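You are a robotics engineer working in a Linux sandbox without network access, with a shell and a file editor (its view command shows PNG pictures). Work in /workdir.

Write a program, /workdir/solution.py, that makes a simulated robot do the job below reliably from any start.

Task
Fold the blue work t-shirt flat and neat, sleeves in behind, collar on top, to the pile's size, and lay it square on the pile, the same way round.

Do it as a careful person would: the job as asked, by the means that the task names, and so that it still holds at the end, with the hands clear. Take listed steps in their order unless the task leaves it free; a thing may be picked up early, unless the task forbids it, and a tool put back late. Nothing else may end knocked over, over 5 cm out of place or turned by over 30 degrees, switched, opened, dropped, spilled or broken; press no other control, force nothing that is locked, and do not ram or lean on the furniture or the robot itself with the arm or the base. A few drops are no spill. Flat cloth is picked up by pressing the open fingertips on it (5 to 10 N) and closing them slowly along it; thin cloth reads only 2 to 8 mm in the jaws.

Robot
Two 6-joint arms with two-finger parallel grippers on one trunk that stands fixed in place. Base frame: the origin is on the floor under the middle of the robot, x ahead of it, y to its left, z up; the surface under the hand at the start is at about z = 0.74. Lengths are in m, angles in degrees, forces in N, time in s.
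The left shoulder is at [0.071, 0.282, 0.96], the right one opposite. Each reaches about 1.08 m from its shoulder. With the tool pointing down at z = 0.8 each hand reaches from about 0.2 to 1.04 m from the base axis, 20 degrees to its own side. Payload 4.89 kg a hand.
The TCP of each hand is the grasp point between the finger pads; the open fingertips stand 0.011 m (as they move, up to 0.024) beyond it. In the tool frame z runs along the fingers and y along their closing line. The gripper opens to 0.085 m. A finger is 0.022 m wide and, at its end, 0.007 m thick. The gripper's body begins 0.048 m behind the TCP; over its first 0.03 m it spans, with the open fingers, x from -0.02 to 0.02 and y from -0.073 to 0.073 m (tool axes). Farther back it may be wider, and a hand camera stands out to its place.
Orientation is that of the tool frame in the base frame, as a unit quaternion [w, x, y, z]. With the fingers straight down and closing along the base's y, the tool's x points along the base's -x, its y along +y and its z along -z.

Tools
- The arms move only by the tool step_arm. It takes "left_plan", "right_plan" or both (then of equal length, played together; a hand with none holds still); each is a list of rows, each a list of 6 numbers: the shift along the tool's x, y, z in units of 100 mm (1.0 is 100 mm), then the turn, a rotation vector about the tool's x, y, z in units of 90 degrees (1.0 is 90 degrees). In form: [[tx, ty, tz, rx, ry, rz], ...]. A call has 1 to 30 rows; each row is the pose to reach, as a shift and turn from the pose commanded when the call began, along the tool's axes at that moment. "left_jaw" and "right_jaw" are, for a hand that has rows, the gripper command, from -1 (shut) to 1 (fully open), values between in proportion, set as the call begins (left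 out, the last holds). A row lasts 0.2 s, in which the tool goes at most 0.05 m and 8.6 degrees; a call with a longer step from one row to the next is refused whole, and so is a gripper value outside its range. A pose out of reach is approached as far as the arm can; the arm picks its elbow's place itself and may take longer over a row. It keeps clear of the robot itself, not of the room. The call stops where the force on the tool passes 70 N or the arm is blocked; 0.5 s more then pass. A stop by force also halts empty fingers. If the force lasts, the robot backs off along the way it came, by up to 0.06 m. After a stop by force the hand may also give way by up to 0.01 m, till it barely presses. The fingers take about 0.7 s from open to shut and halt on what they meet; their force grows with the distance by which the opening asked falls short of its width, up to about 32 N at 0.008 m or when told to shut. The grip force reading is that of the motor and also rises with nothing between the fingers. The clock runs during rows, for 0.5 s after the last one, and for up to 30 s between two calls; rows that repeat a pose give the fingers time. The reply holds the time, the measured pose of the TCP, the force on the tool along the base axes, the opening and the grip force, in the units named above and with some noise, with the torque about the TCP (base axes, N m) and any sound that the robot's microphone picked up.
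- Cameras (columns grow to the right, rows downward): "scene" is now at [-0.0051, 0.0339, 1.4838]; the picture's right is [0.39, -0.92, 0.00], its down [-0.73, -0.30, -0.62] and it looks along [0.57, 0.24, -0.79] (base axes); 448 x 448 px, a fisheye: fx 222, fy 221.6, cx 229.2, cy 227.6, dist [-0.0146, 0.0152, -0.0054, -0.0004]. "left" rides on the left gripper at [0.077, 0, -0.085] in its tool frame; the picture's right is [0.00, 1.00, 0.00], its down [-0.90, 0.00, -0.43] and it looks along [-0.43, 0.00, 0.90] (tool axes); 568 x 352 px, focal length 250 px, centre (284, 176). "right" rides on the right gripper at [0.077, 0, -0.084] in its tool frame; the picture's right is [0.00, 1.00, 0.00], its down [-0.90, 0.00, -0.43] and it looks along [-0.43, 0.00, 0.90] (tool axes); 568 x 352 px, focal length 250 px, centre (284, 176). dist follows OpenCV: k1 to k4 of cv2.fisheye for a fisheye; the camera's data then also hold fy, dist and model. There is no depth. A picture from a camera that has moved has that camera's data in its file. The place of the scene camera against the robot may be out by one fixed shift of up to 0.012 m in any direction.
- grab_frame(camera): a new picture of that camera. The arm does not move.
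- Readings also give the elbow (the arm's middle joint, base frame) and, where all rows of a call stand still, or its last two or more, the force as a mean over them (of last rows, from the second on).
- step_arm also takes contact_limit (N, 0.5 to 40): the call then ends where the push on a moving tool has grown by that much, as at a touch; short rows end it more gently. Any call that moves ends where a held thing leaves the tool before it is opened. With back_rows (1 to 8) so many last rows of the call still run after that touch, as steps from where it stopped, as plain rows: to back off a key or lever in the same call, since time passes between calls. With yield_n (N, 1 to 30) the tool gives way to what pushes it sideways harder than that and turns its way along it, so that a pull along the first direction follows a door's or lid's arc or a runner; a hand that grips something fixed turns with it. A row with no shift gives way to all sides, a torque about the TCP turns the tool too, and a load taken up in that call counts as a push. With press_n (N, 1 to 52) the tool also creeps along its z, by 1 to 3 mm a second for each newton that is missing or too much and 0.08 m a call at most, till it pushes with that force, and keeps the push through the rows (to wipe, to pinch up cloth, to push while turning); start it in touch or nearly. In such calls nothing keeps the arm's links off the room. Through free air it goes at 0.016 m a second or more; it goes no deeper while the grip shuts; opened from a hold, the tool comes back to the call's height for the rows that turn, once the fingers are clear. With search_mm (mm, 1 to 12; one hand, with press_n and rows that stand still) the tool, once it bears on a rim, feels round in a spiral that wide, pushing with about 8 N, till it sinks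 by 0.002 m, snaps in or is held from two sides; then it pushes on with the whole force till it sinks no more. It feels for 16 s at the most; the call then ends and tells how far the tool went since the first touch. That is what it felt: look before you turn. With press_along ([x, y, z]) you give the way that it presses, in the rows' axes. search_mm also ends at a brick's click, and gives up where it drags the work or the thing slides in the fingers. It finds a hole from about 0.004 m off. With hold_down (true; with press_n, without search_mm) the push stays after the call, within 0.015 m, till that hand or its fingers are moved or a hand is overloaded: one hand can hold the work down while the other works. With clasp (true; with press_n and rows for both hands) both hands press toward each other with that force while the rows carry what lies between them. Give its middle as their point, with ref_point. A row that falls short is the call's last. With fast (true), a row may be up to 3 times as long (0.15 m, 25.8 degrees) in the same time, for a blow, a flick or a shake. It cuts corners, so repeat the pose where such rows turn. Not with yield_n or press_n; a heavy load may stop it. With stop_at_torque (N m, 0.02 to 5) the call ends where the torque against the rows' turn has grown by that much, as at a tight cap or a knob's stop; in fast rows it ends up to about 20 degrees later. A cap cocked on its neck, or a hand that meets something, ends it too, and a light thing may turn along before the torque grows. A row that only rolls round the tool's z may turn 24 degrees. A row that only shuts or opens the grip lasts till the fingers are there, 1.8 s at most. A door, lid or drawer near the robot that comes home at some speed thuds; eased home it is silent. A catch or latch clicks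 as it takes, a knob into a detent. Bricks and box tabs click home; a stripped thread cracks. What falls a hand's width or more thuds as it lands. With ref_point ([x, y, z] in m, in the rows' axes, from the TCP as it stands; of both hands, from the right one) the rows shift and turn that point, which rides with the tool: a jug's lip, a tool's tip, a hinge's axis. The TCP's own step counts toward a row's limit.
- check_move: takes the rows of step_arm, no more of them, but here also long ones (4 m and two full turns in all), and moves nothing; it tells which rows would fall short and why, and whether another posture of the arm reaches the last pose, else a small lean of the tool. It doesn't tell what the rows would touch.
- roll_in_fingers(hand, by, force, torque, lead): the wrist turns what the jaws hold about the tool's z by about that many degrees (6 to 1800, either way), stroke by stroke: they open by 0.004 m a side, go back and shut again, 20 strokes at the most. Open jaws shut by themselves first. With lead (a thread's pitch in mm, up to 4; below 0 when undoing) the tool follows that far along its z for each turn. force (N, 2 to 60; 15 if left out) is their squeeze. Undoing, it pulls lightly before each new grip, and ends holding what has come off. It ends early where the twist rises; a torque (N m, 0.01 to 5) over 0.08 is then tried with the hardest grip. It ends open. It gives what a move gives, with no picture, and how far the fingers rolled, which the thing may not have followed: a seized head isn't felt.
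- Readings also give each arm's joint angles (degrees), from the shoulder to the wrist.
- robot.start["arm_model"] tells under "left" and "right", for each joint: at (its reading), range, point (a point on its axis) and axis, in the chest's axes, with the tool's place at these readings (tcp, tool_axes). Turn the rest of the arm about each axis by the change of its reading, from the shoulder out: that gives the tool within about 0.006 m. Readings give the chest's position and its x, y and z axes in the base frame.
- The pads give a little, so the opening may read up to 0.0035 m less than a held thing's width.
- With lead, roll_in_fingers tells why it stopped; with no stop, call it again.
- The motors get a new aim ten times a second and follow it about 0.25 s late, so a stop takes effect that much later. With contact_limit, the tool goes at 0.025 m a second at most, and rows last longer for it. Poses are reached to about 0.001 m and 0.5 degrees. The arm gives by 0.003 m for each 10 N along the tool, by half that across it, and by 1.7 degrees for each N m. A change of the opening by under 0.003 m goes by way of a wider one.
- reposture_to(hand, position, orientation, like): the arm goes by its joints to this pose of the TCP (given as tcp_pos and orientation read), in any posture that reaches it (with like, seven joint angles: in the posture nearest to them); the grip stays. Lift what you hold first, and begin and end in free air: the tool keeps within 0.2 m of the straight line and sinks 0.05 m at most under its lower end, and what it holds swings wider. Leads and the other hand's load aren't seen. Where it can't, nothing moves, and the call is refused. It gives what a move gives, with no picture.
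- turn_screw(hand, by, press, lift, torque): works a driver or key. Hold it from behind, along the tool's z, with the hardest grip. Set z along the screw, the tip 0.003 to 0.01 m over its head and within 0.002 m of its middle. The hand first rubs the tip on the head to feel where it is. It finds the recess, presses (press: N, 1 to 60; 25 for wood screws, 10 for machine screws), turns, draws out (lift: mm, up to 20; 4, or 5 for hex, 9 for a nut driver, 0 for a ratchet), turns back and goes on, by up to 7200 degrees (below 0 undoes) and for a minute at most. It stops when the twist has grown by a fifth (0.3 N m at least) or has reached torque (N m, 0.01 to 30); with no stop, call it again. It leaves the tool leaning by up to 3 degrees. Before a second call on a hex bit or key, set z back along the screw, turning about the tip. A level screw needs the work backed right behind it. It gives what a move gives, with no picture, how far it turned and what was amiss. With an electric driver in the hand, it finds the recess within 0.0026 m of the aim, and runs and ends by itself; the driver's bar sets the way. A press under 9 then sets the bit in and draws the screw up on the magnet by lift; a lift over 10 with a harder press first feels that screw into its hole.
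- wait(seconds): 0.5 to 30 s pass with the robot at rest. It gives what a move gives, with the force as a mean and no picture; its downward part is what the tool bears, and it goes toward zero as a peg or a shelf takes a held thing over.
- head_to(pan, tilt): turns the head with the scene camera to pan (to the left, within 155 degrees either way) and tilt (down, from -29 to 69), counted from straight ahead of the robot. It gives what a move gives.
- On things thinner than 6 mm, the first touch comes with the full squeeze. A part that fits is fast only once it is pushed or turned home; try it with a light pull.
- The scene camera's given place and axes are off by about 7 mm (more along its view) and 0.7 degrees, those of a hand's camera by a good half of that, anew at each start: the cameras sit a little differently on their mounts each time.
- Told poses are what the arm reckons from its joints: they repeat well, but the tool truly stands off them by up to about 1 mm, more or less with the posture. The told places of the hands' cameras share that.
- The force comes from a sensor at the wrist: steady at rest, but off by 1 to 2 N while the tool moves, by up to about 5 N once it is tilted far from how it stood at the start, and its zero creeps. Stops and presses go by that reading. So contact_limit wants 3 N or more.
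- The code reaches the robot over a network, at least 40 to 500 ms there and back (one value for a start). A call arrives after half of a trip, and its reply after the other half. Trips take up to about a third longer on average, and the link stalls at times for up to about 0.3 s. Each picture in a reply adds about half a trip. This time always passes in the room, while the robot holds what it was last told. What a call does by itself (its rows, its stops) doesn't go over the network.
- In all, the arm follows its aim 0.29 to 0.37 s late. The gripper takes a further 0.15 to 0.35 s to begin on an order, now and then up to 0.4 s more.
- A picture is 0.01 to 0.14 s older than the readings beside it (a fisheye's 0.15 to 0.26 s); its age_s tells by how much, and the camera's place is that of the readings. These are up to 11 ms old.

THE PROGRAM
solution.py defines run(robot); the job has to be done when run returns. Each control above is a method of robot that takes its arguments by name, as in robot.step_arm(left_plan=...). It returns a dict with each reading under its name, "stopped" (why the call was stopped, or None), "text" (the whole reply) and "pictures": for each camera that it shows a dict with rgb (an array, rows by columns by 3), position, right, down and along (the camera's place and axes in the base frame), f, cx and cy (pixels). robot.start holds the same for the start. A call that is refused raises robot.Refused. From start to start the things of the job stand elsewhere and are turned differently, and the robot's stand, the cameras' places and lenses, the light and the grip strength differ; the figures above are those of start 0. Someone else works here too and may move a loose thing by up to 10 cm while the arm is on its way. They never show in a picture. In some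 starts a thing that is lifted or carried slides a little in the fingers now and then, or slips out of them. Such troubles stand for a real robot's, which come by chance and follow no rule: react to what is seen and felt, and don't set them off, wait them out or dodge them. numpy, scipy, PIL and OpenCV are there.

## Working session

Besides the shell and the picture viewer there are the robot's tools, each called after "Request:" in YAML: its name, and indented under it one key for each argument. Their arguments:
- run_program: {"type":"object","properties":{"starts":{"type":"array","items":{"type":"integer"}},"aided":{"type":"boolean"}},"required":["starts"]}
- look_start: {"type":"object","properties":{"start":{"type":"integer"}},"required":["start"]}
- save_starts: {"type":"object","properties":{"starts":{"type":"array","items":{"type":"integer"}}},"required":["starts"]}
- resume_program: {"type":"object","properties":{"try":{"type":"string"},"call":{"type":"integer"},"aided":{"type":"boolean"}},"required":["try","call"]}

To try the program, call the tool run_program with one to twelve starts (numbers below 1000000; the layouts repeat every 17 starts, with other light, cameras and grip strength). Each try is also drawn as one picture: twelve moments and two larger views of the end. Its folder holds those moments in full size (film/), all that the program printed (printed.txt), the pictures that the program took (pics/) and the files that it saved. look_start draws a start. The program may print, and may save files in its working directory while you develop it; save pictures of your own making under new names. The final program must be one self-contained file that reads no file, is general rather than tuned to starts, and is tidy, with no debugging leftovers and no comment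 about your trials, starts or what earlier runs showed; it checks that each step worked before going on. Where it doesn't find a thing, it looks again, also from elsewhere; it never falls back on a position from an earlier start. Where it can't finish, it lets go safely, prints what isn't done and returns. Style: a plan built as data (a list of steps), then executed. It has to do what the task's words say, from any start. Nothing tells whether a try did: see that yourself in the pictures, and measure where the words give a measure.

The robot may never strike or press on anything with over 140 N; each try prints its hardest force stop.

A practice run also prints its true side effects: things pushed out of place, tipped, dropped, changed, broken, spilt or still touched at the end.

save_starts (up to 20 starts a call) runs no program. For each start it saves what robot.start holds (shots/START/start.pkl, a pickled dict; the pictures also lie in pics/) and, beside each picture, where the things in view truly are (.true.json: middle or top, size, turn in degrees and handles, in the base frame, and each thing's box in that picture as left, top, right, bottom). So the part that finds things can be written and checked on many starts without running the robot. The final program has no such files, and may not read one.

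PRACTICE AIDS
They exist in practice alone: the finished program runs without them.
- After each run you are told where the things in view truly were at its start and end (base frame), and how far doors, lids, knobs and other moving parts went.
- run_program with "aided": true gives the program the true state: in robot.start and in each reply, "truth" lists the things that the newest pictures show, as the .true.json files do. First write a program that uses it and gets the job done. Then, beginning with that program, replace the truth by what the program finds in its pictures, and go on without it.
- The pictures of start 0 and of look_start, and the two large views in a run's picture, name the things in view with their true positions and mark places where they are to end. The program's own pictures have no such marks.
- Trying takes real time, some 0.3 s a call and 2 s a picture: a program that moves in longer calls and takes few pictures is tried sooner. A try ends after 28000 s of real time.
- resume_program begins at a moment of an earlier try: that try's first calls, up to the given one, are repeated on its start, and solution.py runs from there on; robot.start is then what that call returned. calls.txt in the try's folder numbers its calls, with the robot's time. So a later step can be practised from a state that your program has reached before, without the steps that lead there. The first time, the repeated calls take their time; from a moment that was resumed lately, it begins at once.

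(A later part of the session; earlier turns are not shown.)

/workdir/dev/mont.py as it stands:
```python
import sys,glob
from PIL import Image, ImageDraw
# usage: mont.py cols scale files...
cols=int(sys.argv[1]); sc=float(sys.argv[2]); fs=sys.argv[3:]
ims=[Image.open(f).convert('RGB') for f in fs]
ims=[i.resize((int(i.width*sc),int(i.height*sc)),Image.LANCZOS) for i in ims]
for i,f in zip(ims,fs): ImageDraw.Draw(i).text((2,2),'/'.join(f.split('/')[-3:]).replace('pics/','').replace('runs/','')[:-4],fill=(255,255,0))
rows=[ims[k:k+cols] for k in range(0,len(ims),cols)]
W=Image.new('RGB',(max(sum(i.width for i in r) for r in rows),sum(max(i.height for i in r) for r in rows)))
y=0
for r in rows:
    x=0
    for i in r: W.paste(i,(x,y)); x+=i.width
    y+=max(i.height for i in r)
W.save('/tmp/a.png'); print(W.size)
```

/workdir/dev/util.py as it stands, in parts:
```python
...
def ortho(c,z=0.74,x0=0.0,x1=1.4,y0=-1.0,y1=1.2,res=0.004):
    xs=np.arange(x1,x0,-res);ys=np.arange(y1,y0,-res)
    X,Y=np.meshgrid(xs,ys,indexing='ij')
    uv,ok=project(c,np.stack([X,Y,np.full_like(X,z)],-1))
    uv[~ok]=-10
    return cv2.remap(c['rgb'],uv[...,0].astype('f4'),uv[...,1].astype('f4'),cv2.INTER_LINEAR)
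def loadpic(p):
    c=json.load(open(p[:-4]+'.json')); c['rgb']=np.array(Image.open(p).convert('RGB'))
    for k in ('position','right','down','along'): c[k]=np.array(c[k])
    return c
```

```bash
cd /workdir; cat dev/core.py
```

```text
import numpy as np
import cv2
from scipy import ndimage
from scipy.spatial import cKDTree
from scipy.spatial.transform import Rotation

HANDS = ("left", "right")
OTHER = {"left": "right", "right": "left"}
SIDE = {"left": 1.0, "right": -1.0}
DOWN = np.diag([-1.0, 1.0, -1.0])
UP = np.array([0.0, 0.0, 1.0])
FULL_OPEN = 0.085
MAST = np.array([-0.05, 0.0])


class Trouble(Exception):
    """A step did not work."""


def unit(v):
    return np.asarray(v, float) / (np.linalg.norm(v, axis=-1, keepdims=True) + 1e-12)


def heading(v):
    return np.degrees(np.arctan2(v[1], v[0]))


def direction(degrees):
    return np.stack([np.cos(np.radians(degrees)), np.sin(np.radians(degrees))], -1)


def wrap(degrees, period=360.0):
    return (degrees + period / 2) % period - period / 2


# ---------------------------------------------------------------- arms
# A pose is [x, y, z, spin, lean_x, lean_y]: the downward tool is spun about the
# vertical, then its tip leans along the lean vector (degrees).

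def pose(xy, z, spin=0.0, lean=(0.0, 0.0)):
    return np.array([xy[0], xy[1], z, spin, lean[0], lean[1]], float)


def moved(p, xy=None, z=None, turn=0.0):
    """The pose p at another place, turned about the vertical."""
    lean = np.hypot(p[4], p[5]) * direction(heading(p[4:]) + turn)
    return pose(p if xy is None else xy, p[2] if z is None else z, p[3] + turn, lean)


def axes_of(poses):
    flat = np.reshape(poses, (-1, 6))
    zero = np.zeros(len(flat))
    lean = Rotation.from_rotvec(np.c_[flat[:, 5], -flat[:, 4], zero], degrees=True)
    spin = Rotation.from_rotvec(np.c_[zero, zero, flat[:, 3]], degrees=True)
    return (lean.as_matrix() @ spin.as_matrix() @ DOWN).reshape(np.shape(poses)[:-1] + (3, 3))


def arm_base(hand):
    return np.array([0.06, 0.42 * SIDE[hand], 0.96])


def arm_shape(hand, poses):
    """Balls (middles, radii) that cover the arm, and how well the joints allow the poses."""
    side, base, axes = SIDE[hand], arm_base(hand), axes_of(poses)
    tcp, x, y, z = poses[..., :3], axes[..., 0], axes[..., 1], axes[..., 2]
    wrist3 = tcp - 0.242 * z
    out = wrist3 - base
    radius = np.hypot(out[..., 0], out[..., 1])
    turn = np.arctan2(out[..., 1], out[..., 0]) + side * np.arcsin(0.134 / np.maximum(radius, 0.134))
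    ahead = np.stack([np.cos(turn), np.sin(turn), 0 * turn], -1)
    across = np.cross(UP, ahead)
    link = np.cross(z, across)
    wrist2 = wrist3 - 0.1 * unit(link)
    wrist1 = wrist2 + side * 0.127 * across
    far, high = np.sum((wrist2 - base) * ahead, -1), wrist2[..., 2] - base[2]
    span = np.hypot(far, high)
    rise = np.arctan2(high, far) + np.arccos(np.clip((span ** 2 + 0.425 ** 2 - 0.392 ** 2) / (0.85 * span), -1, 1))
    elbow = base + 0.425 * (np.cos(rise)[..., None] * ahead + np.sin(rise)[..., None] * UP)
    inward = -side * 0.138 * across
    balls = [(base + inward + (elbow - base) * k / 4, 0.06) for k in range(5)]
    balls += [(elbow + (wrist1 - elbow) * k / 4, 0.055 if k in (0, 4) else 0.045) for k in range(5)]
    balls += [(wrist2, 0.055), (wrist3, 0.055), (tcp - 0.16 * z, 0.045), (tcp - 0.1 * z, 0.045),
              (tcp - 0.06 * z + 0.04 * y, 0.027), (tcp - 0.06 * z - 0.04 * y, 0.027),
              (tcp + 0.08 * x - 0.092 * z, 0.028), (tcp, 0.015)]
    middles, radii = np.stack([b[0] for b in balls], -2), np.array([b[1] for b in balls])
    roll = np.degrees(np.arccos(np.clip(-np.sum(unit(link) * x, -1), -1, 1)))
    own = ball_gap(middles[..., :5, :], radii[:5], middles[..., 12:, :], radii[12:])
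    mast = np.min(np.linalg.norm(middles[..., :2] - MAST, axis=-1) - radii, axis=-1)
    ease = np.min([0.808 - span, span - 0.16, radius - 0.22, (166 - roll) / 100, own - 0.02, mast - 0.1,
                   np.linalg.norm(link, axis=-1) - 0.4], axis=0)
    return middles, radii, ease


def ball_gap(a, a_radii, b, b_radii):
    apart = np.linalg.norm(a[..., :, None, :] - b[..., None, :, :], axis=-1)
    return np.min(apart - a_radii[:, None] - b_radii, axis=(-1, -2))


def arms_gap(poses):
    return ball_gap(*arm_shape("left", poses["left"])[:2], *arm_shape("right", poses["right"])[:2])


class Table:
    """The table top; walls stand along its far and left edges."""

    def __init__(self, near=0.0, far=2.0, right=-2.0, left=2.0, z=0.74):
        self.near, self.far, self.right, self.left, self.z = near, far, right, left, z

    def inside(self, xy):
        x, y = np.moveaxis(np.asarray(xy), -1, 0)[:2]
        return np.min([x - self.near, self.far - x, y - self.right, self.left - y], axis=0)

    def ease(self, hand, poses):
        """Positive where the arm reaches the poses, clear of the table and the walls."""
        middles, radii, ease = arm_shape(hand, poses)
        room = np.min([self.far - 0.025 - middles[..., 0], self.left - 0.025 - middles[..., 1],
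                       middles[..., 2] - self.z], axis=0) - radii
        return np.minimum(ease, room.min(-1))

    def lean_out(self, hand, poses):
        """For each pose the least outward lean that brings it in reach, and the ease it has then."""
        leans = np.array(sorted(range(-40, 106, 5), key=abs), float)
        tries = np.repeat(poses[..., None, :], len(leans), -2)
        tries[..., 4:] += leans[:, None] * outward(hand, poses)[..., None, :]
        ease = np.minimum(self.ease(hand, tries), 0.0)
        return leans[ease.argmax(-1)], ease.max(-1)


def outward(hand, poses):
    return unit(np.asarray(poses)[..., :2] - arm_base(hand)[:2])


class Arms:
    """Moves the hands along ways given in the base frame."""

    def __init__(self, robot):
        self.robot, self.now, self.table = robot, robot.start, Table()
        self.aim = {hand: self.measured(hand) for hand in HANDS}

    def measured(self, hand):
        w, x, y, z = self.now[hand + "_orientation"]
        axes, place = Rotation.from_quat([x, y, z, w]).as_matrix(), self.now[hand + "_tcp_pos"]
        lean = np.degrees(np.arccos(np.clip(-axes[2, 2], -1, 1))) * unit(axes[:2, 2])
        spun = DOWN @ axes_of(pose(place, 0, 0, lean)).T @ axes @ DOWN
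        ahead = heading(outward(hand, place)) + 10 * SIDE[hand]
        return pose(place, place[2], ahead + wrap(heading(spun[:, 0]) - ahead), lean)

    def force(self, hand):
        return np.array(self.now[hand + "_ft_force"])

    def width(self, hand):
        return self.now[hand + "_width"]

    def play(self, rows, jaws=None, **options):
        """Runs one pose a row. Returns why the arms stopped, or None."""
        for first in range(0, len(next(iter(rows.values()))), 30):
            call = dict(options)
            for hand, path in rows.items():
                part, axes = np.array(path[first:first + 30]), axes_of(self.aim[hand])
                shifts = (part[:, :3] - self.aim[hand][:3]) @ axes * 10
                turns = Rotation.from_matrix(axes.T @ axes_of(part)).as_rotvec(degrees=True) / 90
                call[hand + "_plan"] = np.c_[shifts, turns].tolist()
                if jaws and hand in jaws:
                    call[hand + "_jaw"] = float(np.clip(2 * jaws[hand] / FULL_OPEN - 1, -1, 1))
            self.now = self.robot.step_arm(**call)
            for hand, path in rows.items():
                asked, reached = path[first:first + 30][-1], self.measured(hand)
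                exact = not (self.now["stopped"] or "press_n" in options)
                near = np.linalg.norm(asked[:3] - reached[:3]) < 0.01 and np.abs(asked[3:] - reached[3:]).max() < 4
                self.aim[hand] = np.array(asked) if exact and near else reached
            if self.now["stopped"]:
                return self.now["stopped"]
        return None

    def trace(self, ways):
        """Closely spaced poses through the waypoints, leaning out wherever the reach needs it."""
        stops = {hand: np.array([self.aim[hand], *way]) for hand, way in ways.items()}
        marks = np.r_[0, np.cumsum(row_counts(stops, 0.015, 4.0) + 1e-3)]
        at = np.union1d(np.arange(0, marks[-1]), marks)
        paths = {}
        for hand, points in stops.items():
            path = resample(points, marks, at)
            lean = self.table.lean_out(hand, path)[0]
            lean = envelope(np.maximum(lean, 0), at) - envelope(np.maximum(-lean, 0), at)
            path[:, 4:] += lean[:, None] * outward(hand, path)
            paths[hand] = path
        return paths

    def go(self, ways, speed=0.24, jaws=None, rest=0, fast=False):
        """Moves each hand through its waypoints, the hands in step."""
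        paths = self.trace(ways)
        marks = np.r_[0, np.cumsum(row_counts(paths, speed * 0.2, 20.0 if fast else 8.0))]
        at = np.r_[np.linspace(0, marks[-1], int(marks[-1]) + 2)[1:], [marks[-1]] * rest]
        rows = {hand: resample(path, marks, at) for hand, path in paths.items()}
        stopped = self.play(rows, jaws, **({"fast": True} if fast else {}))
        if stopped:
            raise Trouble(stopped)
        for hand, path in paths.items():
            if np.linalg.norm(path[-1, :3] - self.measured(hand)[:3]) > 0.02:
                raise Trouble(f"the {hand} hand fell short of its aim")

    def grip(self, hands, opening, rows=1, **options):
        self.play({hand: [self.aim[hand]] * rows for hand in hands}, dict.fromkeys(hands, opening), **options)


def envelope(need, at):
    """A gently changing curve above need that starts at zero and ends on it."""
    curve = np.max(need - 2.5 * np.abs(at[:, None] - at), axis=1)
    curve = ndimage.uniform_filter1d(ndimage.maximum_filter1d(curve, 5), 5)
    return np.min([curve, 5 * at, need[-1] + 5 * (at[-1] - at)], axis=0)


def row_counts(paths, step, turn):
    """How many rows each stretch of the paths takes."""
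    steps = [np.diff(path, axis=0) for path in paths.values()]
    return np.max([np.maximum(np.linalg.norm(s[:, :3], axis=1) / step,
                              1.1 * np.linalg.norm(s[:, 3:], axis=1) / turn) for s in steps], axis=0)


def resample(points, marks, at):
    return np.stack([np.interp(at, marks, column) for column in np.transpose(points)], -1)


def grasp_choices(table, hand, xy, z, closing, strict, then):
    """Poses that set both fingertips down at xy and can go on to the places in then; the cheapest first."""
    ahead = heading(outward(hand, xy))
    spin, tilt = (g.ravel() for g in np.meshgrid(ahead + wrap(closing + 90 + np.arange(0, 360, 10.0) - ahead),
                                                 [0, 10, 20, 28, 35, 40, -10, -20, -30, -40]))
    poses = np.c_[np.tile([xy[0], xy[1], z], (len(spin), 1)), spin, tilt[:, None] * direction(spin)]
    cost = strict * np.abs(wrap(spin + 90 - closing, 180)) + np.abs(tilt) + 0.1 * np.abs(spin - ahead)
    cost[table.ease(hand, poses) < 0] = np.inf
    best = np.argsort(cost)[:70]
    poses, cost = poses[best], cost[best]
    for place in then:
        later = np.c_[np.tile(place, (len(poses), 1)), poses[:, 3], 0 * poses[:, 4:]]
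        lean, ease = table.lean_out(hand, later)
        cost = cost + 0.1 * np.abs(lean) - 5000 * ease
    best = [k for k in np.argsort(cost) if np.isfinite(cost[k])]
    return poses[best], cost[best]


def choose_grasps(table, spots, z, strict=1.0, then=None):
    """A pose for each hand's (place, closing direction) with the arms clear of each other, and the cost."""
    found = {hand: grasp_choices(table, hand, xy, z, closing, strict, (then or {}).get(hand, ()))
             for hand, (xy, closing) in spots.items()}
    if any(len(cost) == 0 for _, cost in found.values()):
        return None, np.inf
    if len(found) == 1:
        (hand, (poses, cost)), = found.items()
        return {hand: poses[0]}, cost[0]
    (left, left_cost), (right, right_cost) = found["left"], found["right"]
    gap = arms_gap({"left": left[:, None], "right": right[None]})
    cost = np.where(gap > 0.03, left_cost[:, None] + right_cost + 500 * np.maximum(0.08 - gap, 0), np.inf)
    i, j = np.unravel_index(cost.argmin(), cost.shape)
    return ({"left": left[i], "right": right[j]} if np.isfinite(cost[i, j]) else None), cost[i, j]
```

```bash
cd /workdir; cat dev/xp.py; cat dev/pre.py; cat dev/e8.py; cat dev/mk.sh dev/dbg.py; head -c 1500 dev/lay.py
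```

```text
def setup(robot):
    robot=Spy(robot); a=Arms(robot)
    if not any(t["name"].startswith("folded") for t in robot.last.get("truth") or []): robot.grab_frame(camera="scene")
    p=max((t for t in robot.last["truth"] if t["name"].startswith("folded")),key=lambda t:t["centre"][2])
    _,_,x0,yl=min(LAY,key=lambda l:np.hypot(l[0]-p["centre"][0],l[1]-p["centre"][1]))
    a.var=int(np.abs(SIG-robot.start['pictures']['left']['rgb'].mean((0,1))).sum(1).argmin()) if 'left' in robot.start['pictures'] else 0
    a.lay=int(np.argmin([np.hypot(l[0]-p['centre'][0],l[1]-p['centre'][1]) for l in LAY]))
    a.table=Table(x0,x0+0.75,yl-1.4,yl); a.pile=p
    return robot,a
def see(robot,cam="scene"):
    robot.grab_frame(camera=cam); t=robot.truth()
    return np.array(t["own_corners"]+[t["neck"],t["centre"]])[:,:2]
def pinch(a, spots, opening=0.04, z=0.7645, strict=1.0, over=0.88, then=None):
    g,_=choose_grasps(a.table,spots,z,strict,then); a.robot.note("grasp",g)
    a.go({h:[moved(a.aim[h],z=max(over,a.aim[h][2])),moved(p,z=over),moved(p,z=z+0.03)] for h,p in g.items()},speed=0.45,fast=True,jaws=dict.fromkeys(g,opening))
    a.go({h:[p] for h,p in g.items()},speed=0.06)
    a.grip(list(g),0)
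    return {h:pose(p,p[2],p[3]) for h,p in g.items()}
def release(a,hands,opening=0.035,up=0.07):
    a.grip(hands,opening)
    a.go({h:[moved(a.aim[h],z=a.aim[h][2]+up)] for h in hands})
def look(a):
    T=a.table; yc=T.left-0.43
    a.go({"left":[pose([min(T.near+0.27,0.62),yc],1.3,0,[-8,0])],"right":[pose([0.45,-0.3],1.15,0)]},speed=0.5,fast=True,jaws={"left":0.085})
    a.robot.grab_frame(camera="left")
    return see(a.robot)

def run(robot):
    try: main(robot)
    except Exception as e:
        import traceback; print("FAIL",repr(e)[:200],[f.lineno for f in traceback.extract_tb(e.__traceback__)])
def carry(a,G,*ws,**k):
    a.go({h:[moved(G[h],[w[0],w[1]+SIDE[h]*w[3]/2],w[2]) for w in ws] for h in HANDS},**k)
def stretch(a,G,x,y,z,w,most):
    while w<most:
        w+=0.012; carry(a,G,(x,y,z,w))
        if a.force("right")[1]-a.force("left")[1]>5: break
    return w

def swing(a,G,rows):
    R={}
    for h in HANDS:
        P=np.array([moved(G[h],[w[0],w[1]+SIDE[h]*w[3]/2],w[2]) for w in rows])
        lean=a.table.lean_out(h,P)[0]; k=np.arange(len(P))
        now=a.aim[h][4:]@outward(h,a.aim[h])
        lean=np.maximum(np.max(lean-6*np.abs(k[:,None]-k),axis=1),now-6*(k+1))
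        P[:,4:]+=lean[:,None]*outward(h,P); R[h]=P
    a.play(R,fast=True)
def line(p,q,n): return [np.add(p,np.subtract(q,p)*k/n) for k in range(1,n+1)]
def park(a,h): 
    a.go({h:[pose([0.45,0.4*SIDE[h]],1.15,0)]},speed=0.5,fast=True)
def drag(a,h,p,q,closing,lift=0.04,strict=0.5,**k):
    G=pinch(a,{h:(p,closing)},then={h:[[*q,0.78]]},strict=strict,**k)[h]
    a.go({h:[moved(G,p+(q-p)*0.25,0.77+lift),moved(G,p+(q-p)*0.7,0.77+lift),moved(G,q,0.772)]},speed=0.18)
    release(a,[h])
def flip(a,h,p,q,closing,top,strict=1.0):
    G=pinch(a,{h:(p,closing)},then={h:[[*q,0.78]]},strict=strict,over=0.86)[h]
    a.go({h:[moved(G,p+(q-p)*f,0.768+top*z) for f,z in ((0.1,0.5),(0.3,0.87),(0.5,1),(0.75,0.8),(0.95,0.35),(1,0.1))]},speed=0.15)
    a.robot.grab_frame(camera="scene")
    release(a,[h])
def look_pile(a):
    p=np.array(a.pile["centre"][:2])
    a.go({"left":[pose([0.5,0.35],1.15,0)],"right":[pose(p-[0.05,0],1.12,0,[-10,0])]},speed=0.5,fast=True,jaws={"right":0.085})
    a.robot.grab_frame(camera="right"); see(a.robot)
def frame(K):
    mid=(K[0]+K[1])/2; u=unit(K[4]-mid); s=np.array([u[1],-u[0]])
    return (lambda l,w: mid+l*u+w*s),heading(-u)
def onpile(a,G,h,s,z,w):
    yaw=a.pile["yaw"]+90
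    return moved(G[h],np.array(a.pile["centre"][:2])+s*direction(yaw)+SIDE[h]*w/2*direction(yaw+90),z,yaw)
def flip2(a,jobs,closing,roll=40,opening=0.035,strict=1.0):
    G=pinch(a,{h:(np.array(p),closing) for h,(p,q) in jobs.items()},opening=opening,then={h:[[*q,0.78]] for h,(p,q) in jobs.items()},strict=strict,over=0.86)
    W={}
    for h,(p,q) in jobs.items():
        p=np.array(p);q=np.array(q); r=np.linalg.norm(q-p)/2+0.008
        W[h]=[pose(p+(q-p)*(1-np.cos(t))/2,0.767+r*np.sin(t)*0.95+0.008*t/np.pi,G[h][3],-unit(q-p)*roll*max(0,t/np.pi*1.5-0.5)) for t in np.radians([30,60,90,120,150,180])]
    a.go(W,speed=0.15)
    a.robot.grab_frame(camera="scene")
    a.grip(list(jobs),0.025)
    a.go({h:[moved(a.aim[h],a.aim[h][:2]+0.04*unit(np.subtract(q,p)),0.82)] for h,(p,q) in jobs.items()})

def to_hem(robot,a,closing=0,inset=0.015):
    T=a.table; yc=T.left-0.44
    robot.head_to(pan=10, tilt=42)
    K=see(robot)
    d=unit(K[5]-K[0])
    G=pinch(a,{"left":(K[0]+0.012*d,heading(d)+90)},over=0.95)
    xm=max(T.near+0.3,0.55)
    L=G["left"]
    a.go({"left":[moved(L,z=1.1),moved(L,[xm,yc-0.2],1.58),moved(L,[xm,yc-0.1],1.48),moved(L,[xm,yc+0.25],1.15)]})
    K=see(robot)
    d=unit(a.aim["left"][:2]-K[2])
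    G.update(pinch(a,{"right":(K[2]+0.015*d,heading(d)+90)},strict=0.3))
    xn=max(T.near+0.08,0.38)
    carry(a,G,(xm-0.05,yc,1.25,0.5),(xn,yc,1.29,0.70),(T.near+0.62,yc,0.8,0.70))
    release(a,["left"],0.05,0.1)
    K=see(robot)
    d=unit(K[5]-K[3])
    G.update(pinch(a,{"left":(K[3]+0.015*d,heading(d)+90)},strict=0.3,over=0.9,then={"left":[[xn,yc+0.35,1.3]]}))
    carry(a,G,(xm,yc,1.1,0.55),(xn,yc,1.35,0.63))
    w=stretch(a,G,xn,yc,1.35,0.63,0.68)
    carry(a,G,(T.near+0.64,yc,0.83,w),(T.near+0.66,yc,0.775,w))
    release(a,HANDS); K=look(a)
    l,r=sorted(K[:2],key=lambda p:-p[1])
    G=pinch(a,{"left":(l+[inset,-0.018],closing),"right":(r+[inset,0.018],-closing)})
    carry(a,G,(xm,yc,1.1,0.39),(xm,yc,1.49,0.40))
    w=stretch(a,G,xm,yc,1.49,0.40,0.44)
    return G,xm,yc,w

def main(robot):
    robot,a=setup(robot); T=a.table
    flip2(a,{"left":([1.005,0.037],[1.005,0.164]),"right":([0.535,-0.033],[0.53,0.234])},90,strict=3)
    a.go({"right":[moved(a.aim["right"],[0.5,0],0.95)]}); park(a,"right")
    flip2(a,{"left":([0.525,0.525],[0.52,0.298])},90,strict=3)
    K=see(robot)
    flip2(a,{"left":(K[0]+[-0.01,-0.005],[0.995,0.338])},90,strict=3)
    K=look(a)
    G=pinch(a,{h:(K[4]+[0.045,SIDE[h]*0.122],90) for h in HANDS},z=0.766)
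    y=K[4][1]; w=0.245
    carry(a,G,(0.5,y,0.95,w),(0.6,y,1.15,w)); see(robot)
    carry(a,G,(0.8,y,1.38,w),(0.72,y-0.1,1.45,w)); see(robot)
    def go(*ws,**k): a.go({h:[onpile(a,G,h,s,z,w) for s,z in ws] for h in HANDS},**k)
    go((0.12,1.44),rest=5,speed=0.18); see(robot)
    go((-0.17,1.14)); see(robot)
    go((0.10,0.85),(0.126,0.815)); see(robot)
    release(a,HANDS)
    look_pile(a)
cd /workdir; cat dev/core.py dev/dbg.py dev/lay.py dev/xp.py dev/pre.py dev/$1.py > solution.py; python3 -c "import solution"; date

import time as _time
np.set_printoptions(precision=3,suppress=True,linewidth=300)
class Spy:
    """dev only: logs calls to a file"""
    def __init__(self, robot):
        self._r=robot; self.start=robot.start; self.Refused=robot.Refused; self._t=_time.time(); self.last=robot.start; self._n=0
        self._f=open("log.txt","w")
    def note(self,*a): print(*a,file=self._f,flush=True)
    def __getattr__(self,name):
        def call(**kw):
            o=getattr(self._r,name)(**kw); self._n+=1
            self.last=o={**self.last,**o}
            odd=[l for l in o['text'].split('\n') if not l.startswith(('time','left_','right_','left joints','right joints','chest','head','pictures'))]
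            k={a:(len(b) if a.endswith('plan') else (round(b,2) if isinstance(b,float) else b)) for a,b in kw.items()}
            t=self.truth() if name=='grab_frame' else None
            self.note(f"{self._n} [{_time.time()-self._t:.0f}r {o['time']:.1f}s] {name} {k}", *[f"{h[0]}:{np.round(o[h+'_tcp_pos'],3).tolist()} F{o[h+'_ft_force']} w{o[h+'_width']}" for h in HANDS if h+'_plan' in kw], *odd, (t['own_corners'],t['neck'],t['lies_open'],t['top_z']) if t and 'own_corners' in t else (t or ''))
            return o
        return call
    def truth(self):
        for t in self.last.get("truth", []) or []:
            if t["name"].startswith("blue work"): return t

LAY=[(0.838, -0.392, 0.519, 0.7), (0.765, -0.476, 0.435, 0.612), (0.487, -0.538, 0.183, 0.54), (0.745, -0.392, 0.439, 0.684), (0.869, -0.297, 0.543, 0.812), (0.527, -0.293, 0.263, 0.696), (0.514, -0.379, 0.251, 0.704), (0.862, -0.406, 0.507, 0.7), (0.856, -0.039, 0.559, 0.948), (0.836, -0.277, 0.471, 0.748), (0.491, -0.289, 0.235, 0.724), (0.608, -0.291, 0.327, 0.7), (0.709, -0.379, 0.415, 0.592), (0.777, -0.33, 0.443, 0.692), (0.502, -0.54, 0.183, 0.576), (0.512, -0.346, 0.255, 0.7), (0.845, -0.133, 0.491, 0.856)]
SIG=np.reshape([139.58, 140.1, 134.44, 117.87, 121.94, 113.86, 81.65, 87.98, 91.89, 119.71, 121.0, 121.94, 107.87, 109.77, 108.29, 105.0, 103.94, 103.17, 108.89, 107.26, 101.96, 135.27, 140.89, 138.63, 133.46, 134.26, 132.36, 98.72, 105.11, 106.16, 164.35, 170.39, 162.59, 118.74, 124.22, 123.21],(12,3))
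```

```bash
cd /workdir; ls runs; ls runs/010_start28 runs/010_start28/pics runs/011_start28 runs/009_start28/pics; cat dev/top.py dev/util.py dev/lg.sh dev/crop.py
```

```text
002_start1
003_start11
004_start11
005_start10
005_start11
005_start15
005_start6
006_start10
006_start11
007_start10
007_start11
007_start15
007_start2
007_start5
007_start6
009_start11
009_start28
009_start45
009_start62
009_start79
009_start96
010_start28
011_start28
runs/009_start28/pics:
000_left.json
000_left.png
000_right.json
000_right.png
000_scene.json
000_scene.png
002_scene.json
002_scene.png
010_scene.json
010_scene.png
020_scene.json
020_scene.png
038_left.json
038_left.png
039_scene.json
039_scene.png
050_scene.json
050_scene.png
059_left.json
059_left.png
060_scene.json
060_scene.png
079_left.json
079_left.png
080_scene.json
080_scene.png

runs/010_start28:
calls.txt
film
film.png
log.txt
pics
printed.txt
solution.py

runs/010_start28/pics:
065_scene.json
065_scene.png
066_scene.json
066_scene.png
072_scene.json
072_scene.png
080_scene.json
080_scene.png
088_scene.json
088_scene.png
096_scene.json
096_scene.png
100_left.json
100_left.png
101_scene.json
101_scene.png
107_scene.json
107_scene.png
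109_scene.json
109_scene.png
111_scene.json
111_scene.png
113_scene.json
113_scene.png
115_scene.json
115_scene.png
119_right.json
119_right.png
120_scene.json
120_scene.png

runs/011_start28:
calls.txt
film
film.png
log.txt
pics
printed.txt
solution.py
import sys,json,re; sys.path.insert(0,'/workdir/dev')
from util import *
# top.py cols res files : ortho views of the table's left 1.3 m with 10 cm ticks
L=json.load(open('/workdir/dev/layouts.json'))
cols=int(sys.argv[1]); res=float(sys.argv[2]); ims=[]
import os; wd=float(os.environ.get('WD',0.95)); Z=float(os.environ.get('Z',0.745))
for f in sys.argv[3:]:
    l=L[str(int(re.search(r'start(\d+)',f).group(1))%17)]
    x0,x1,y1=l['x0']-0.06,l['x0']+0.79,l['yL']+0.02-float(os.environ.get('OFF',0))
    o=ortho(loadpic(f),Z,x0,x1,y1-wd,y1,res)[:int(.845/res),:int((wd-.005)/res)].copy()
    for x in np.arange(0,1.41,0.1):
        cv2.putText(o,f'{x:.1f}',(0,int((x1-x)/res)+3),0,0.3,(255,0,0))
        for y in np.arange(-1,1.21,0.1): cv2.circle(o,(int((y1-y)/res),int((x1-x)/res)),1,(255,0,0),-1)
    for y in np.arange(-1,1.21,0.2): cv2.putText(o,f'{y:.1f}',(int((y1-y)/res)-8,o.shape[0]-2),0,0.3,(255,0,0))
    cv2.putText(o,f.replace('runs/','').replace('pics/','')[:-4],(25,10),0,0.38,(255,255,0))
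    ims.append(o)
while len(ims)%cols: ims.append(0*ims[0])
Image.fromarray(np.vstack([np.hstack(ims[k:k+cols]) for k in range(0,len(ims),cols)])).save('/tmp/a.png')
import numpy as np, cv2, pickle, json
from PIL import Image
def project(c,P):
    d=np.asarray(P,float)-np.asarray(c['position'])
    x=d@np.asarray(c['right']);y=d@np.asarray(c['down']);z=d@np.asarray(c['along'])
    if c.get('model')=='fisheye':
        r=np.hypot(x,y)+1e-12; th=np.arctan2(r,z); k=c['dist']
        t=th*(1+k[0]*th**2+k[1]*th**4+k[2]*th**6+k[3]*th**8)
        return np.stack([c['cx']+c['f']*t*x/r,c['cy']+c['fy']*t*y/r],-1),th<1.5
    zz=np.where(z>1e-3,z,1e-3)
    return np.stack([c['cx']+c['f']*x/zz,c['cy']+c['f']*y/zz],-1),z>1e-3
def ortho(c,z=0.74,x0=0.0,x1=1.4,y0=-1.0,y1=1.2,res=0.004):
    xs=np.arange(x1,x0,-res);ys=np.arange(y1,y0,-res)
    X,Y=np.meshgrid(xs,ys,indexing='ij')
    uv,ok=project(c,np.stack([X,Y,np.full_like(X,z)],-1))
    uv[~ok]=-10
    return cv2.remap(c['rgb'],uv[...,0].astype('f4'),uv[...,1].astype('f4'),cv2.INTER_LINEAR)
def loadpic(p):
    c=json.load(open(p[:-4]+'.json')); c['rgb']=np.array(Image.open(p).convert('RGB'))
    for k in ('position','right','down','along'): c[k]=np.array(c[k])
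    return c
cut -c1-${W:-230} /workdir/runs/$1/log.txt | sed "s/_plan//g; s/step_arm//; s/'//g; s/, /,/g; s/0\././g; s/array//g; s/left/l/g; s/right/r/g;s/fast: True/F/"
import sys,json,re,os; sys.path.insert(0,'/workdir/dev')
from util import *
# crop.py cols height files: scene pictures cropped round the table, hand pictures whole
cols=int(sys.argv[1]); H=int(sys.argv[2]); ims=[]; W=int(H*1.3)
b=[int(v) for v in os.environ.get('B','90,40,390,290').split(',')]
for f in sys.argv[3:]:
    o=np.array(Image.open(f).convert('RGB'))
    o=o[b[1]:b[3],b[0]:b[2]] if 'scene' in f else o[:,55:-55]
    o=cv2.resize(o,(W,H),interpolation=cv2.INTER_CUBIC)
    cv2.putText(o,f.replace('runs/','').replace('pics/','')[:-4],(2,10),0,0.38,(255,0,0)); ims.append(o)
while len(ims)%cols: ims.append(0*ims[0])
Image.fromarray(np.vstack([np.hstack(ims[k:k+cols]) for k in range(0,len(ims),cols)])).save('/tmp/a.png')
```

View /workdir/start0/pics/000_scene.png

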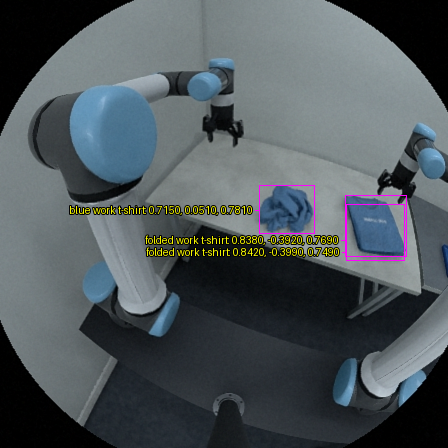

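```bash
cd /workdir; python3 dev/mont.py 2 1.3 runs/009_start28/pics/038_left.png runs/009_start28/pics/059_left.png runs/010_start28/pics/100_left.png runs/010_start28/pics/119_right.png; cat shots/0/pics/000_scene.true.json | head -c 2500
```

```text
(1476, 914)
{"time_s": 0.0, "things": [{"name": "blue work t-shirt", "centre": [0.715, 0.051, 0.781], "corners": [[0.855, 0.036, 0.742], [0.732, 0.17, 0.747], [0.581, 0.106, 0.752], [0.69, -0.06, 0.769]], "top_z": 0.881, "own_corners": [[0.584, 0.108, 0.742], [0.717, 0.069, 0.741], [0.622, -0.017, 0.743], [0.654, 0.136, 0.741]], "lies_open": 0.13, "neck": [0.853, 0.029, 0.749], "box": [259, 185, 314, 233]}, {"name": "folded work t-shirt", "centre": [0.838, -0.392, 0.769], "size": [0.286, 0.372, 0.02], "yaw": -73.0, "tilt": 0, "foot_top_z": [0.76, 0.779], "box": [345, 195, 406, 256]}, {"name": "folded work t-shirt", "centre": [0.842, -0.399, 0.749], "size": [0.286, 0.372, 0.02], "yaw": -76.0, "tilt": 0, "foot_top_z": [0.736, 0.762], "box": [346, 204, 404, 260]}]}
```

View /tmp/a.png

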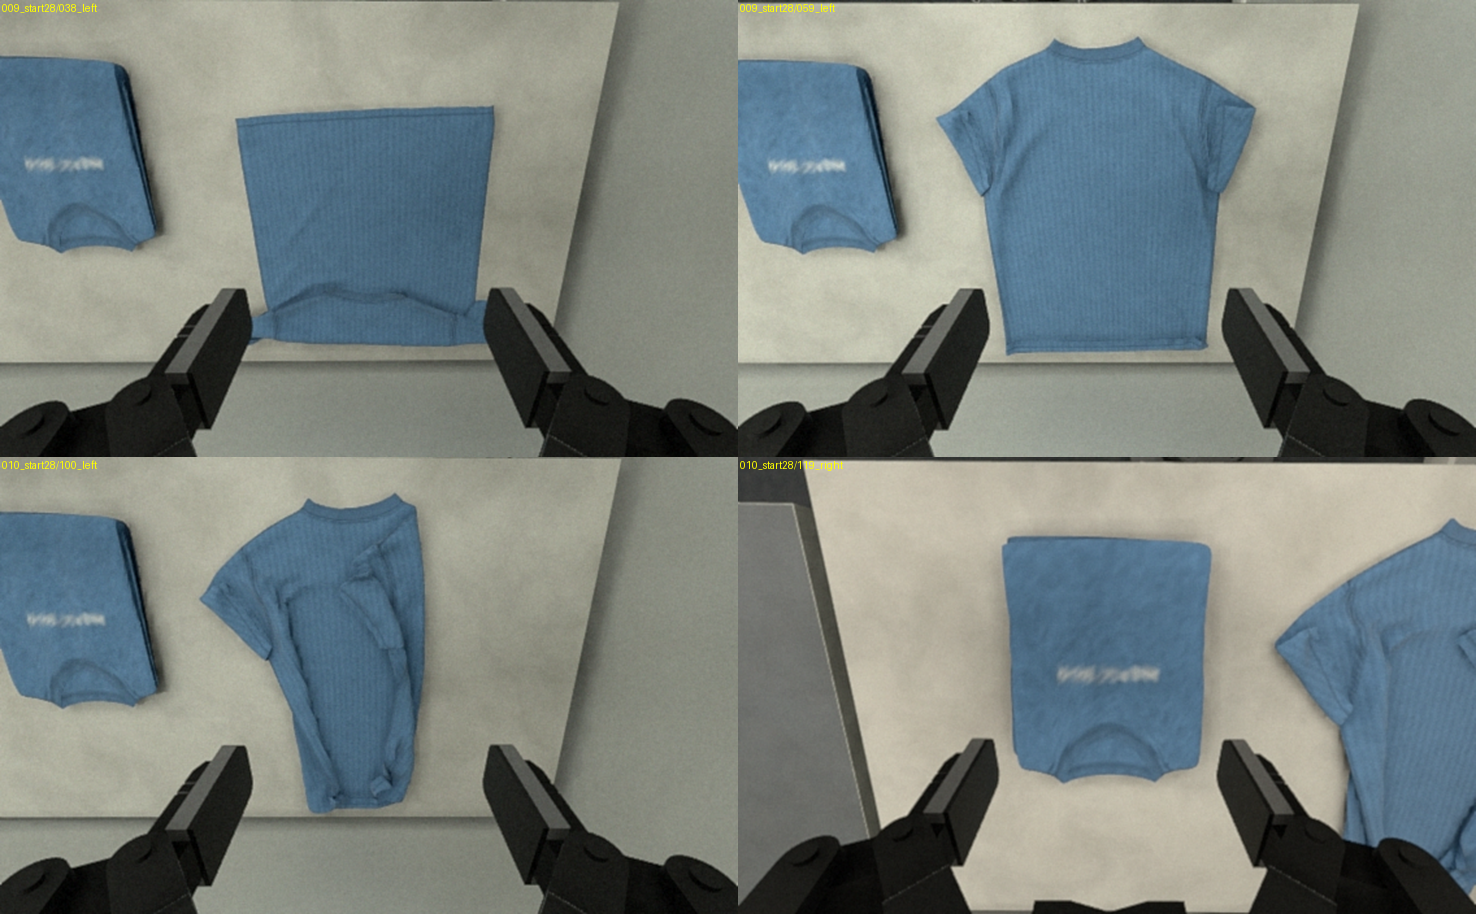

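```bash
cd /workdir; ls runs/005_start11/pics runs/006_start11/pics runs/006_start10/pics runs/007_start11/pics| grep -v json | tr '\n' ' '; cat dev/e5.py | head -60; nproc; free -g
```

```text
runs/005_start11/pics: 000_left.png 000_right.png 000_scene.png 009_scene.png 017_scene.png 019_scene.png 024_left.png 025_right.png 026_scene.png  runs/006_start10/pics: 000_left.png 000_right.png 000_scene.png 002_scene.png 009_scene.png 011_scene.png 017_scene.png 019_scene.png 022_scene.png  runs/006_start11/pics: 000_left.png 000_right.png 000_scene.png 002_scene.png 009_scene.png 011_scene.png 017_scene.png 019_scene.png 022_scene.png  runs/007_start11/pics: 000_left.png 000_right.png 000_scene.png 002_scene.png 011_scene.png 019_scene.png 022_scene.png 034_scene.png 041_left.png 042_scene.png 
def main(robot):
    robot,a=setup(robot); T=a.table; yc=T.left-0.44
    side=a.lay in (11,15,2)
    H="right" if side else "left"; O=OTHER[H]; s=SIDE[H]
    robot.head_to(pan=10, tilt=42)
    K=see(robot)
    d=unit(K[5]-K[0])
    if side: a.go({"left":[pose([0.5,0.4],1.1)]},speed=0.5,fast=True)
    G=pinch(a,{H:(K[0]+0.012*d,heading(d)+90)},over=0.95)
    xm=max(T.near+0.3,0.55)
    L=G[H]; ym=yc-0.15*side
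    a.go({H:[moved(L,z=1.1),moved(L,[xm,ym-0.15*s],1.56),moved(L,[xm,ym-0.15*s],1.48),moved(L,[xm,ym+0.25*s],1.15)]})
    K=see(robot)
    d=unit(a.aim[H][:2]-K[2])
    G.update(pinch(a,{O:(K[2]+0.015*d,heading(d)+90)},strict=0.3))
    xn=max(T.near+0.15,0.4)
    carry(a,G,(xm-0.05,yc,1.25,0.5),(xn,yc,1.27,0.70),(xn,yc,1.2,0.70),(T.near+0.6,yc,0.8,0.70))
    see(robot)
    release(a,["left"],0.05,0.1)
    K=see(robot)
    d=unit(K[5]-K[3])
    G.update(pinch(a,{"left":(K[3]+0.015*d,heading(d)+90)},strict=0.3,over=0.93))
    if side:
        carry(a,G,(xm,yc,1.1,0.42),(xn,yc,1.44,0.47))
        w=stretch(a,G,xn,yc,1.44,0.47,0.51)
        see(robot)
        carry(a,G,(xn-0.06,yc,1.42,w),(xn-0.05,yc,1.33,w),(T.near+0.62,yc,0.83,w),(T.near+0.65,yc,0.775,w))
        release(a,HANDS); look(a); return
    carry(a,G,(xm,yc,1.1,0.55),(xn,yc,1.33,0.60))
    w=stretch(a,G,xn,yc,1.33,0.60,0.70)
    see(robot)
    carry(a,G,(xn,yc,1.25,w),(T.near+0.60,yc,0.83,w),(T.near+0.64,yc,0.775,w))
    release(a,HANDS); K=look(a)
    l,r=sorted(K[:2],key=lambda p:-p[1])
    G=pinch(a,{"left":(l+[0.022,-0.015],0),"right":(r+[0.022,0.015],0)})
    carry(a,G,(xm,yc,1.1,0.37),(xm,yc,1.42,0.37),(xn,yc,1.42,0.37))
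    w=stretch(a,G,xn,yc,1.42,0.37,0.47)
    see(robot)
    carry(a,G,(xn-0.06,yc,1.42,w),(xn-0.05,yc,1.33,w),(T.near+0.62,yc,0.83,w),(T.near+0.65,yc,0.775,w))
    release(a,HANDS); look(a)
2
               total        used        free      shared  buff/cache   available
Mem:               3           0           3           0           0           3
Swap:              0           0           0
```

```bash
cd /workdir; ls runs/007_start5/pics | grep -v json | tr '\n' ' '; python3 dev/top.py 3 0.0021 runs/007_start11/pics/022_scene.png runs/007_start11/pics/041_left.png runs/007_start15/pics/0[34]*_left.png runs/007_start5/pics/02[0-3]_scene.png runs/009_start28/pics/020_scene.png runs/009_start28/pics/059_left.png
```

```text
000_left.png 000_right.png 000_scene.png 002_scene.png 010_scene.png 017_scene.png 020_scene.png 027_scene.png 033_left.png 034_scene.png 049_scene.png 056_left.png 057_scene.png 
```

View /tmp/a.png

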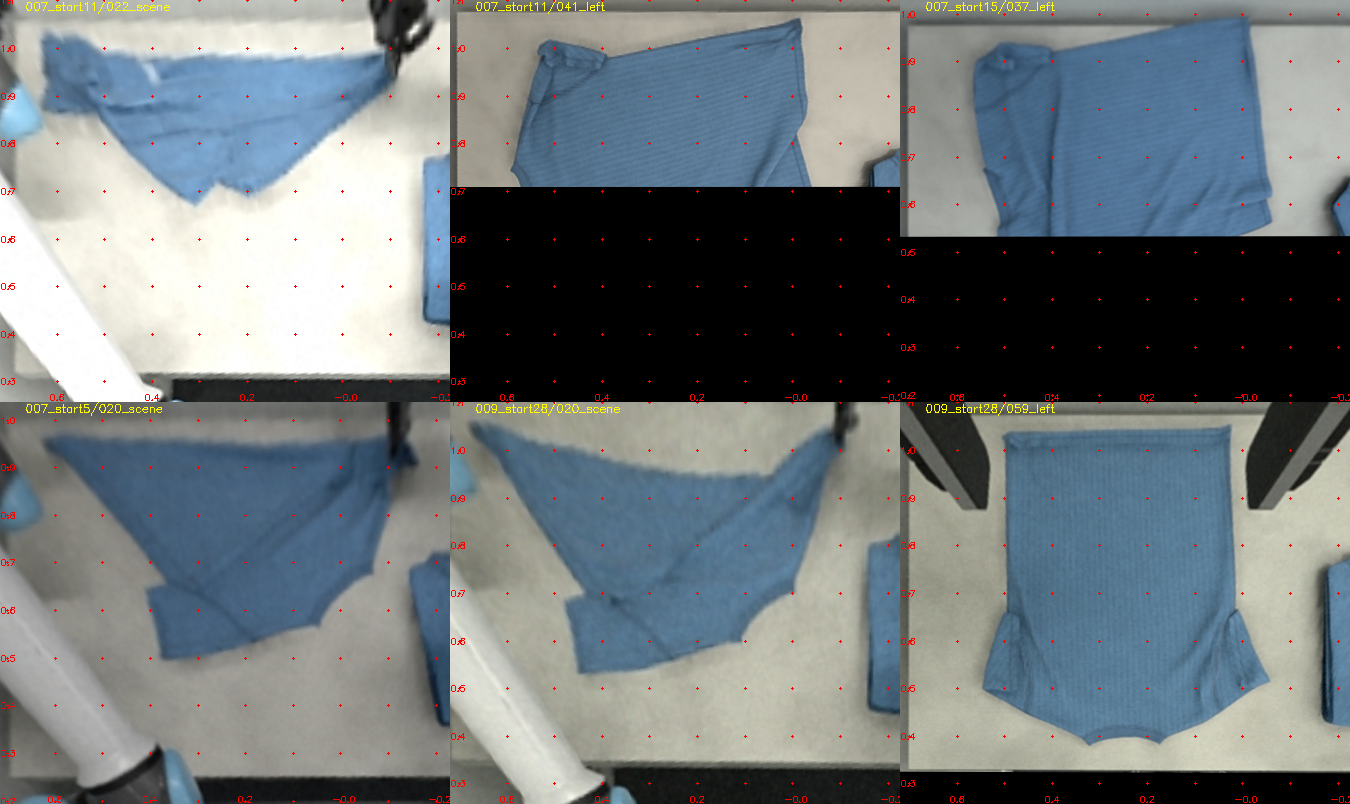

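```bash
cd /workdir
cat > /tmp/v.py <<'E'
import sys; sys.path.insert(0,'/workdir/dev')
from util import *
ims=[]
for n in [0,2,4,5,8,10,12,14]:
    c=loadpic(f'shots/{n}/pics/000_scene.png')
    o=ortho(c,0.74,0.0,1.5,-1.1,1.15,0.005).copy(); cv2.putText(o,str(n),(5,15),0,0.5,(255,0,0)); ims.append(o)
ims.append(0*ims[0])
Image.fromarray(np.vstack([np.hstack(ims[k:k+3]) for k in range(0,9,3)])).save('/tmp/a.png')
E
python3 /tmp/v.py
```

```text
(no output)
```

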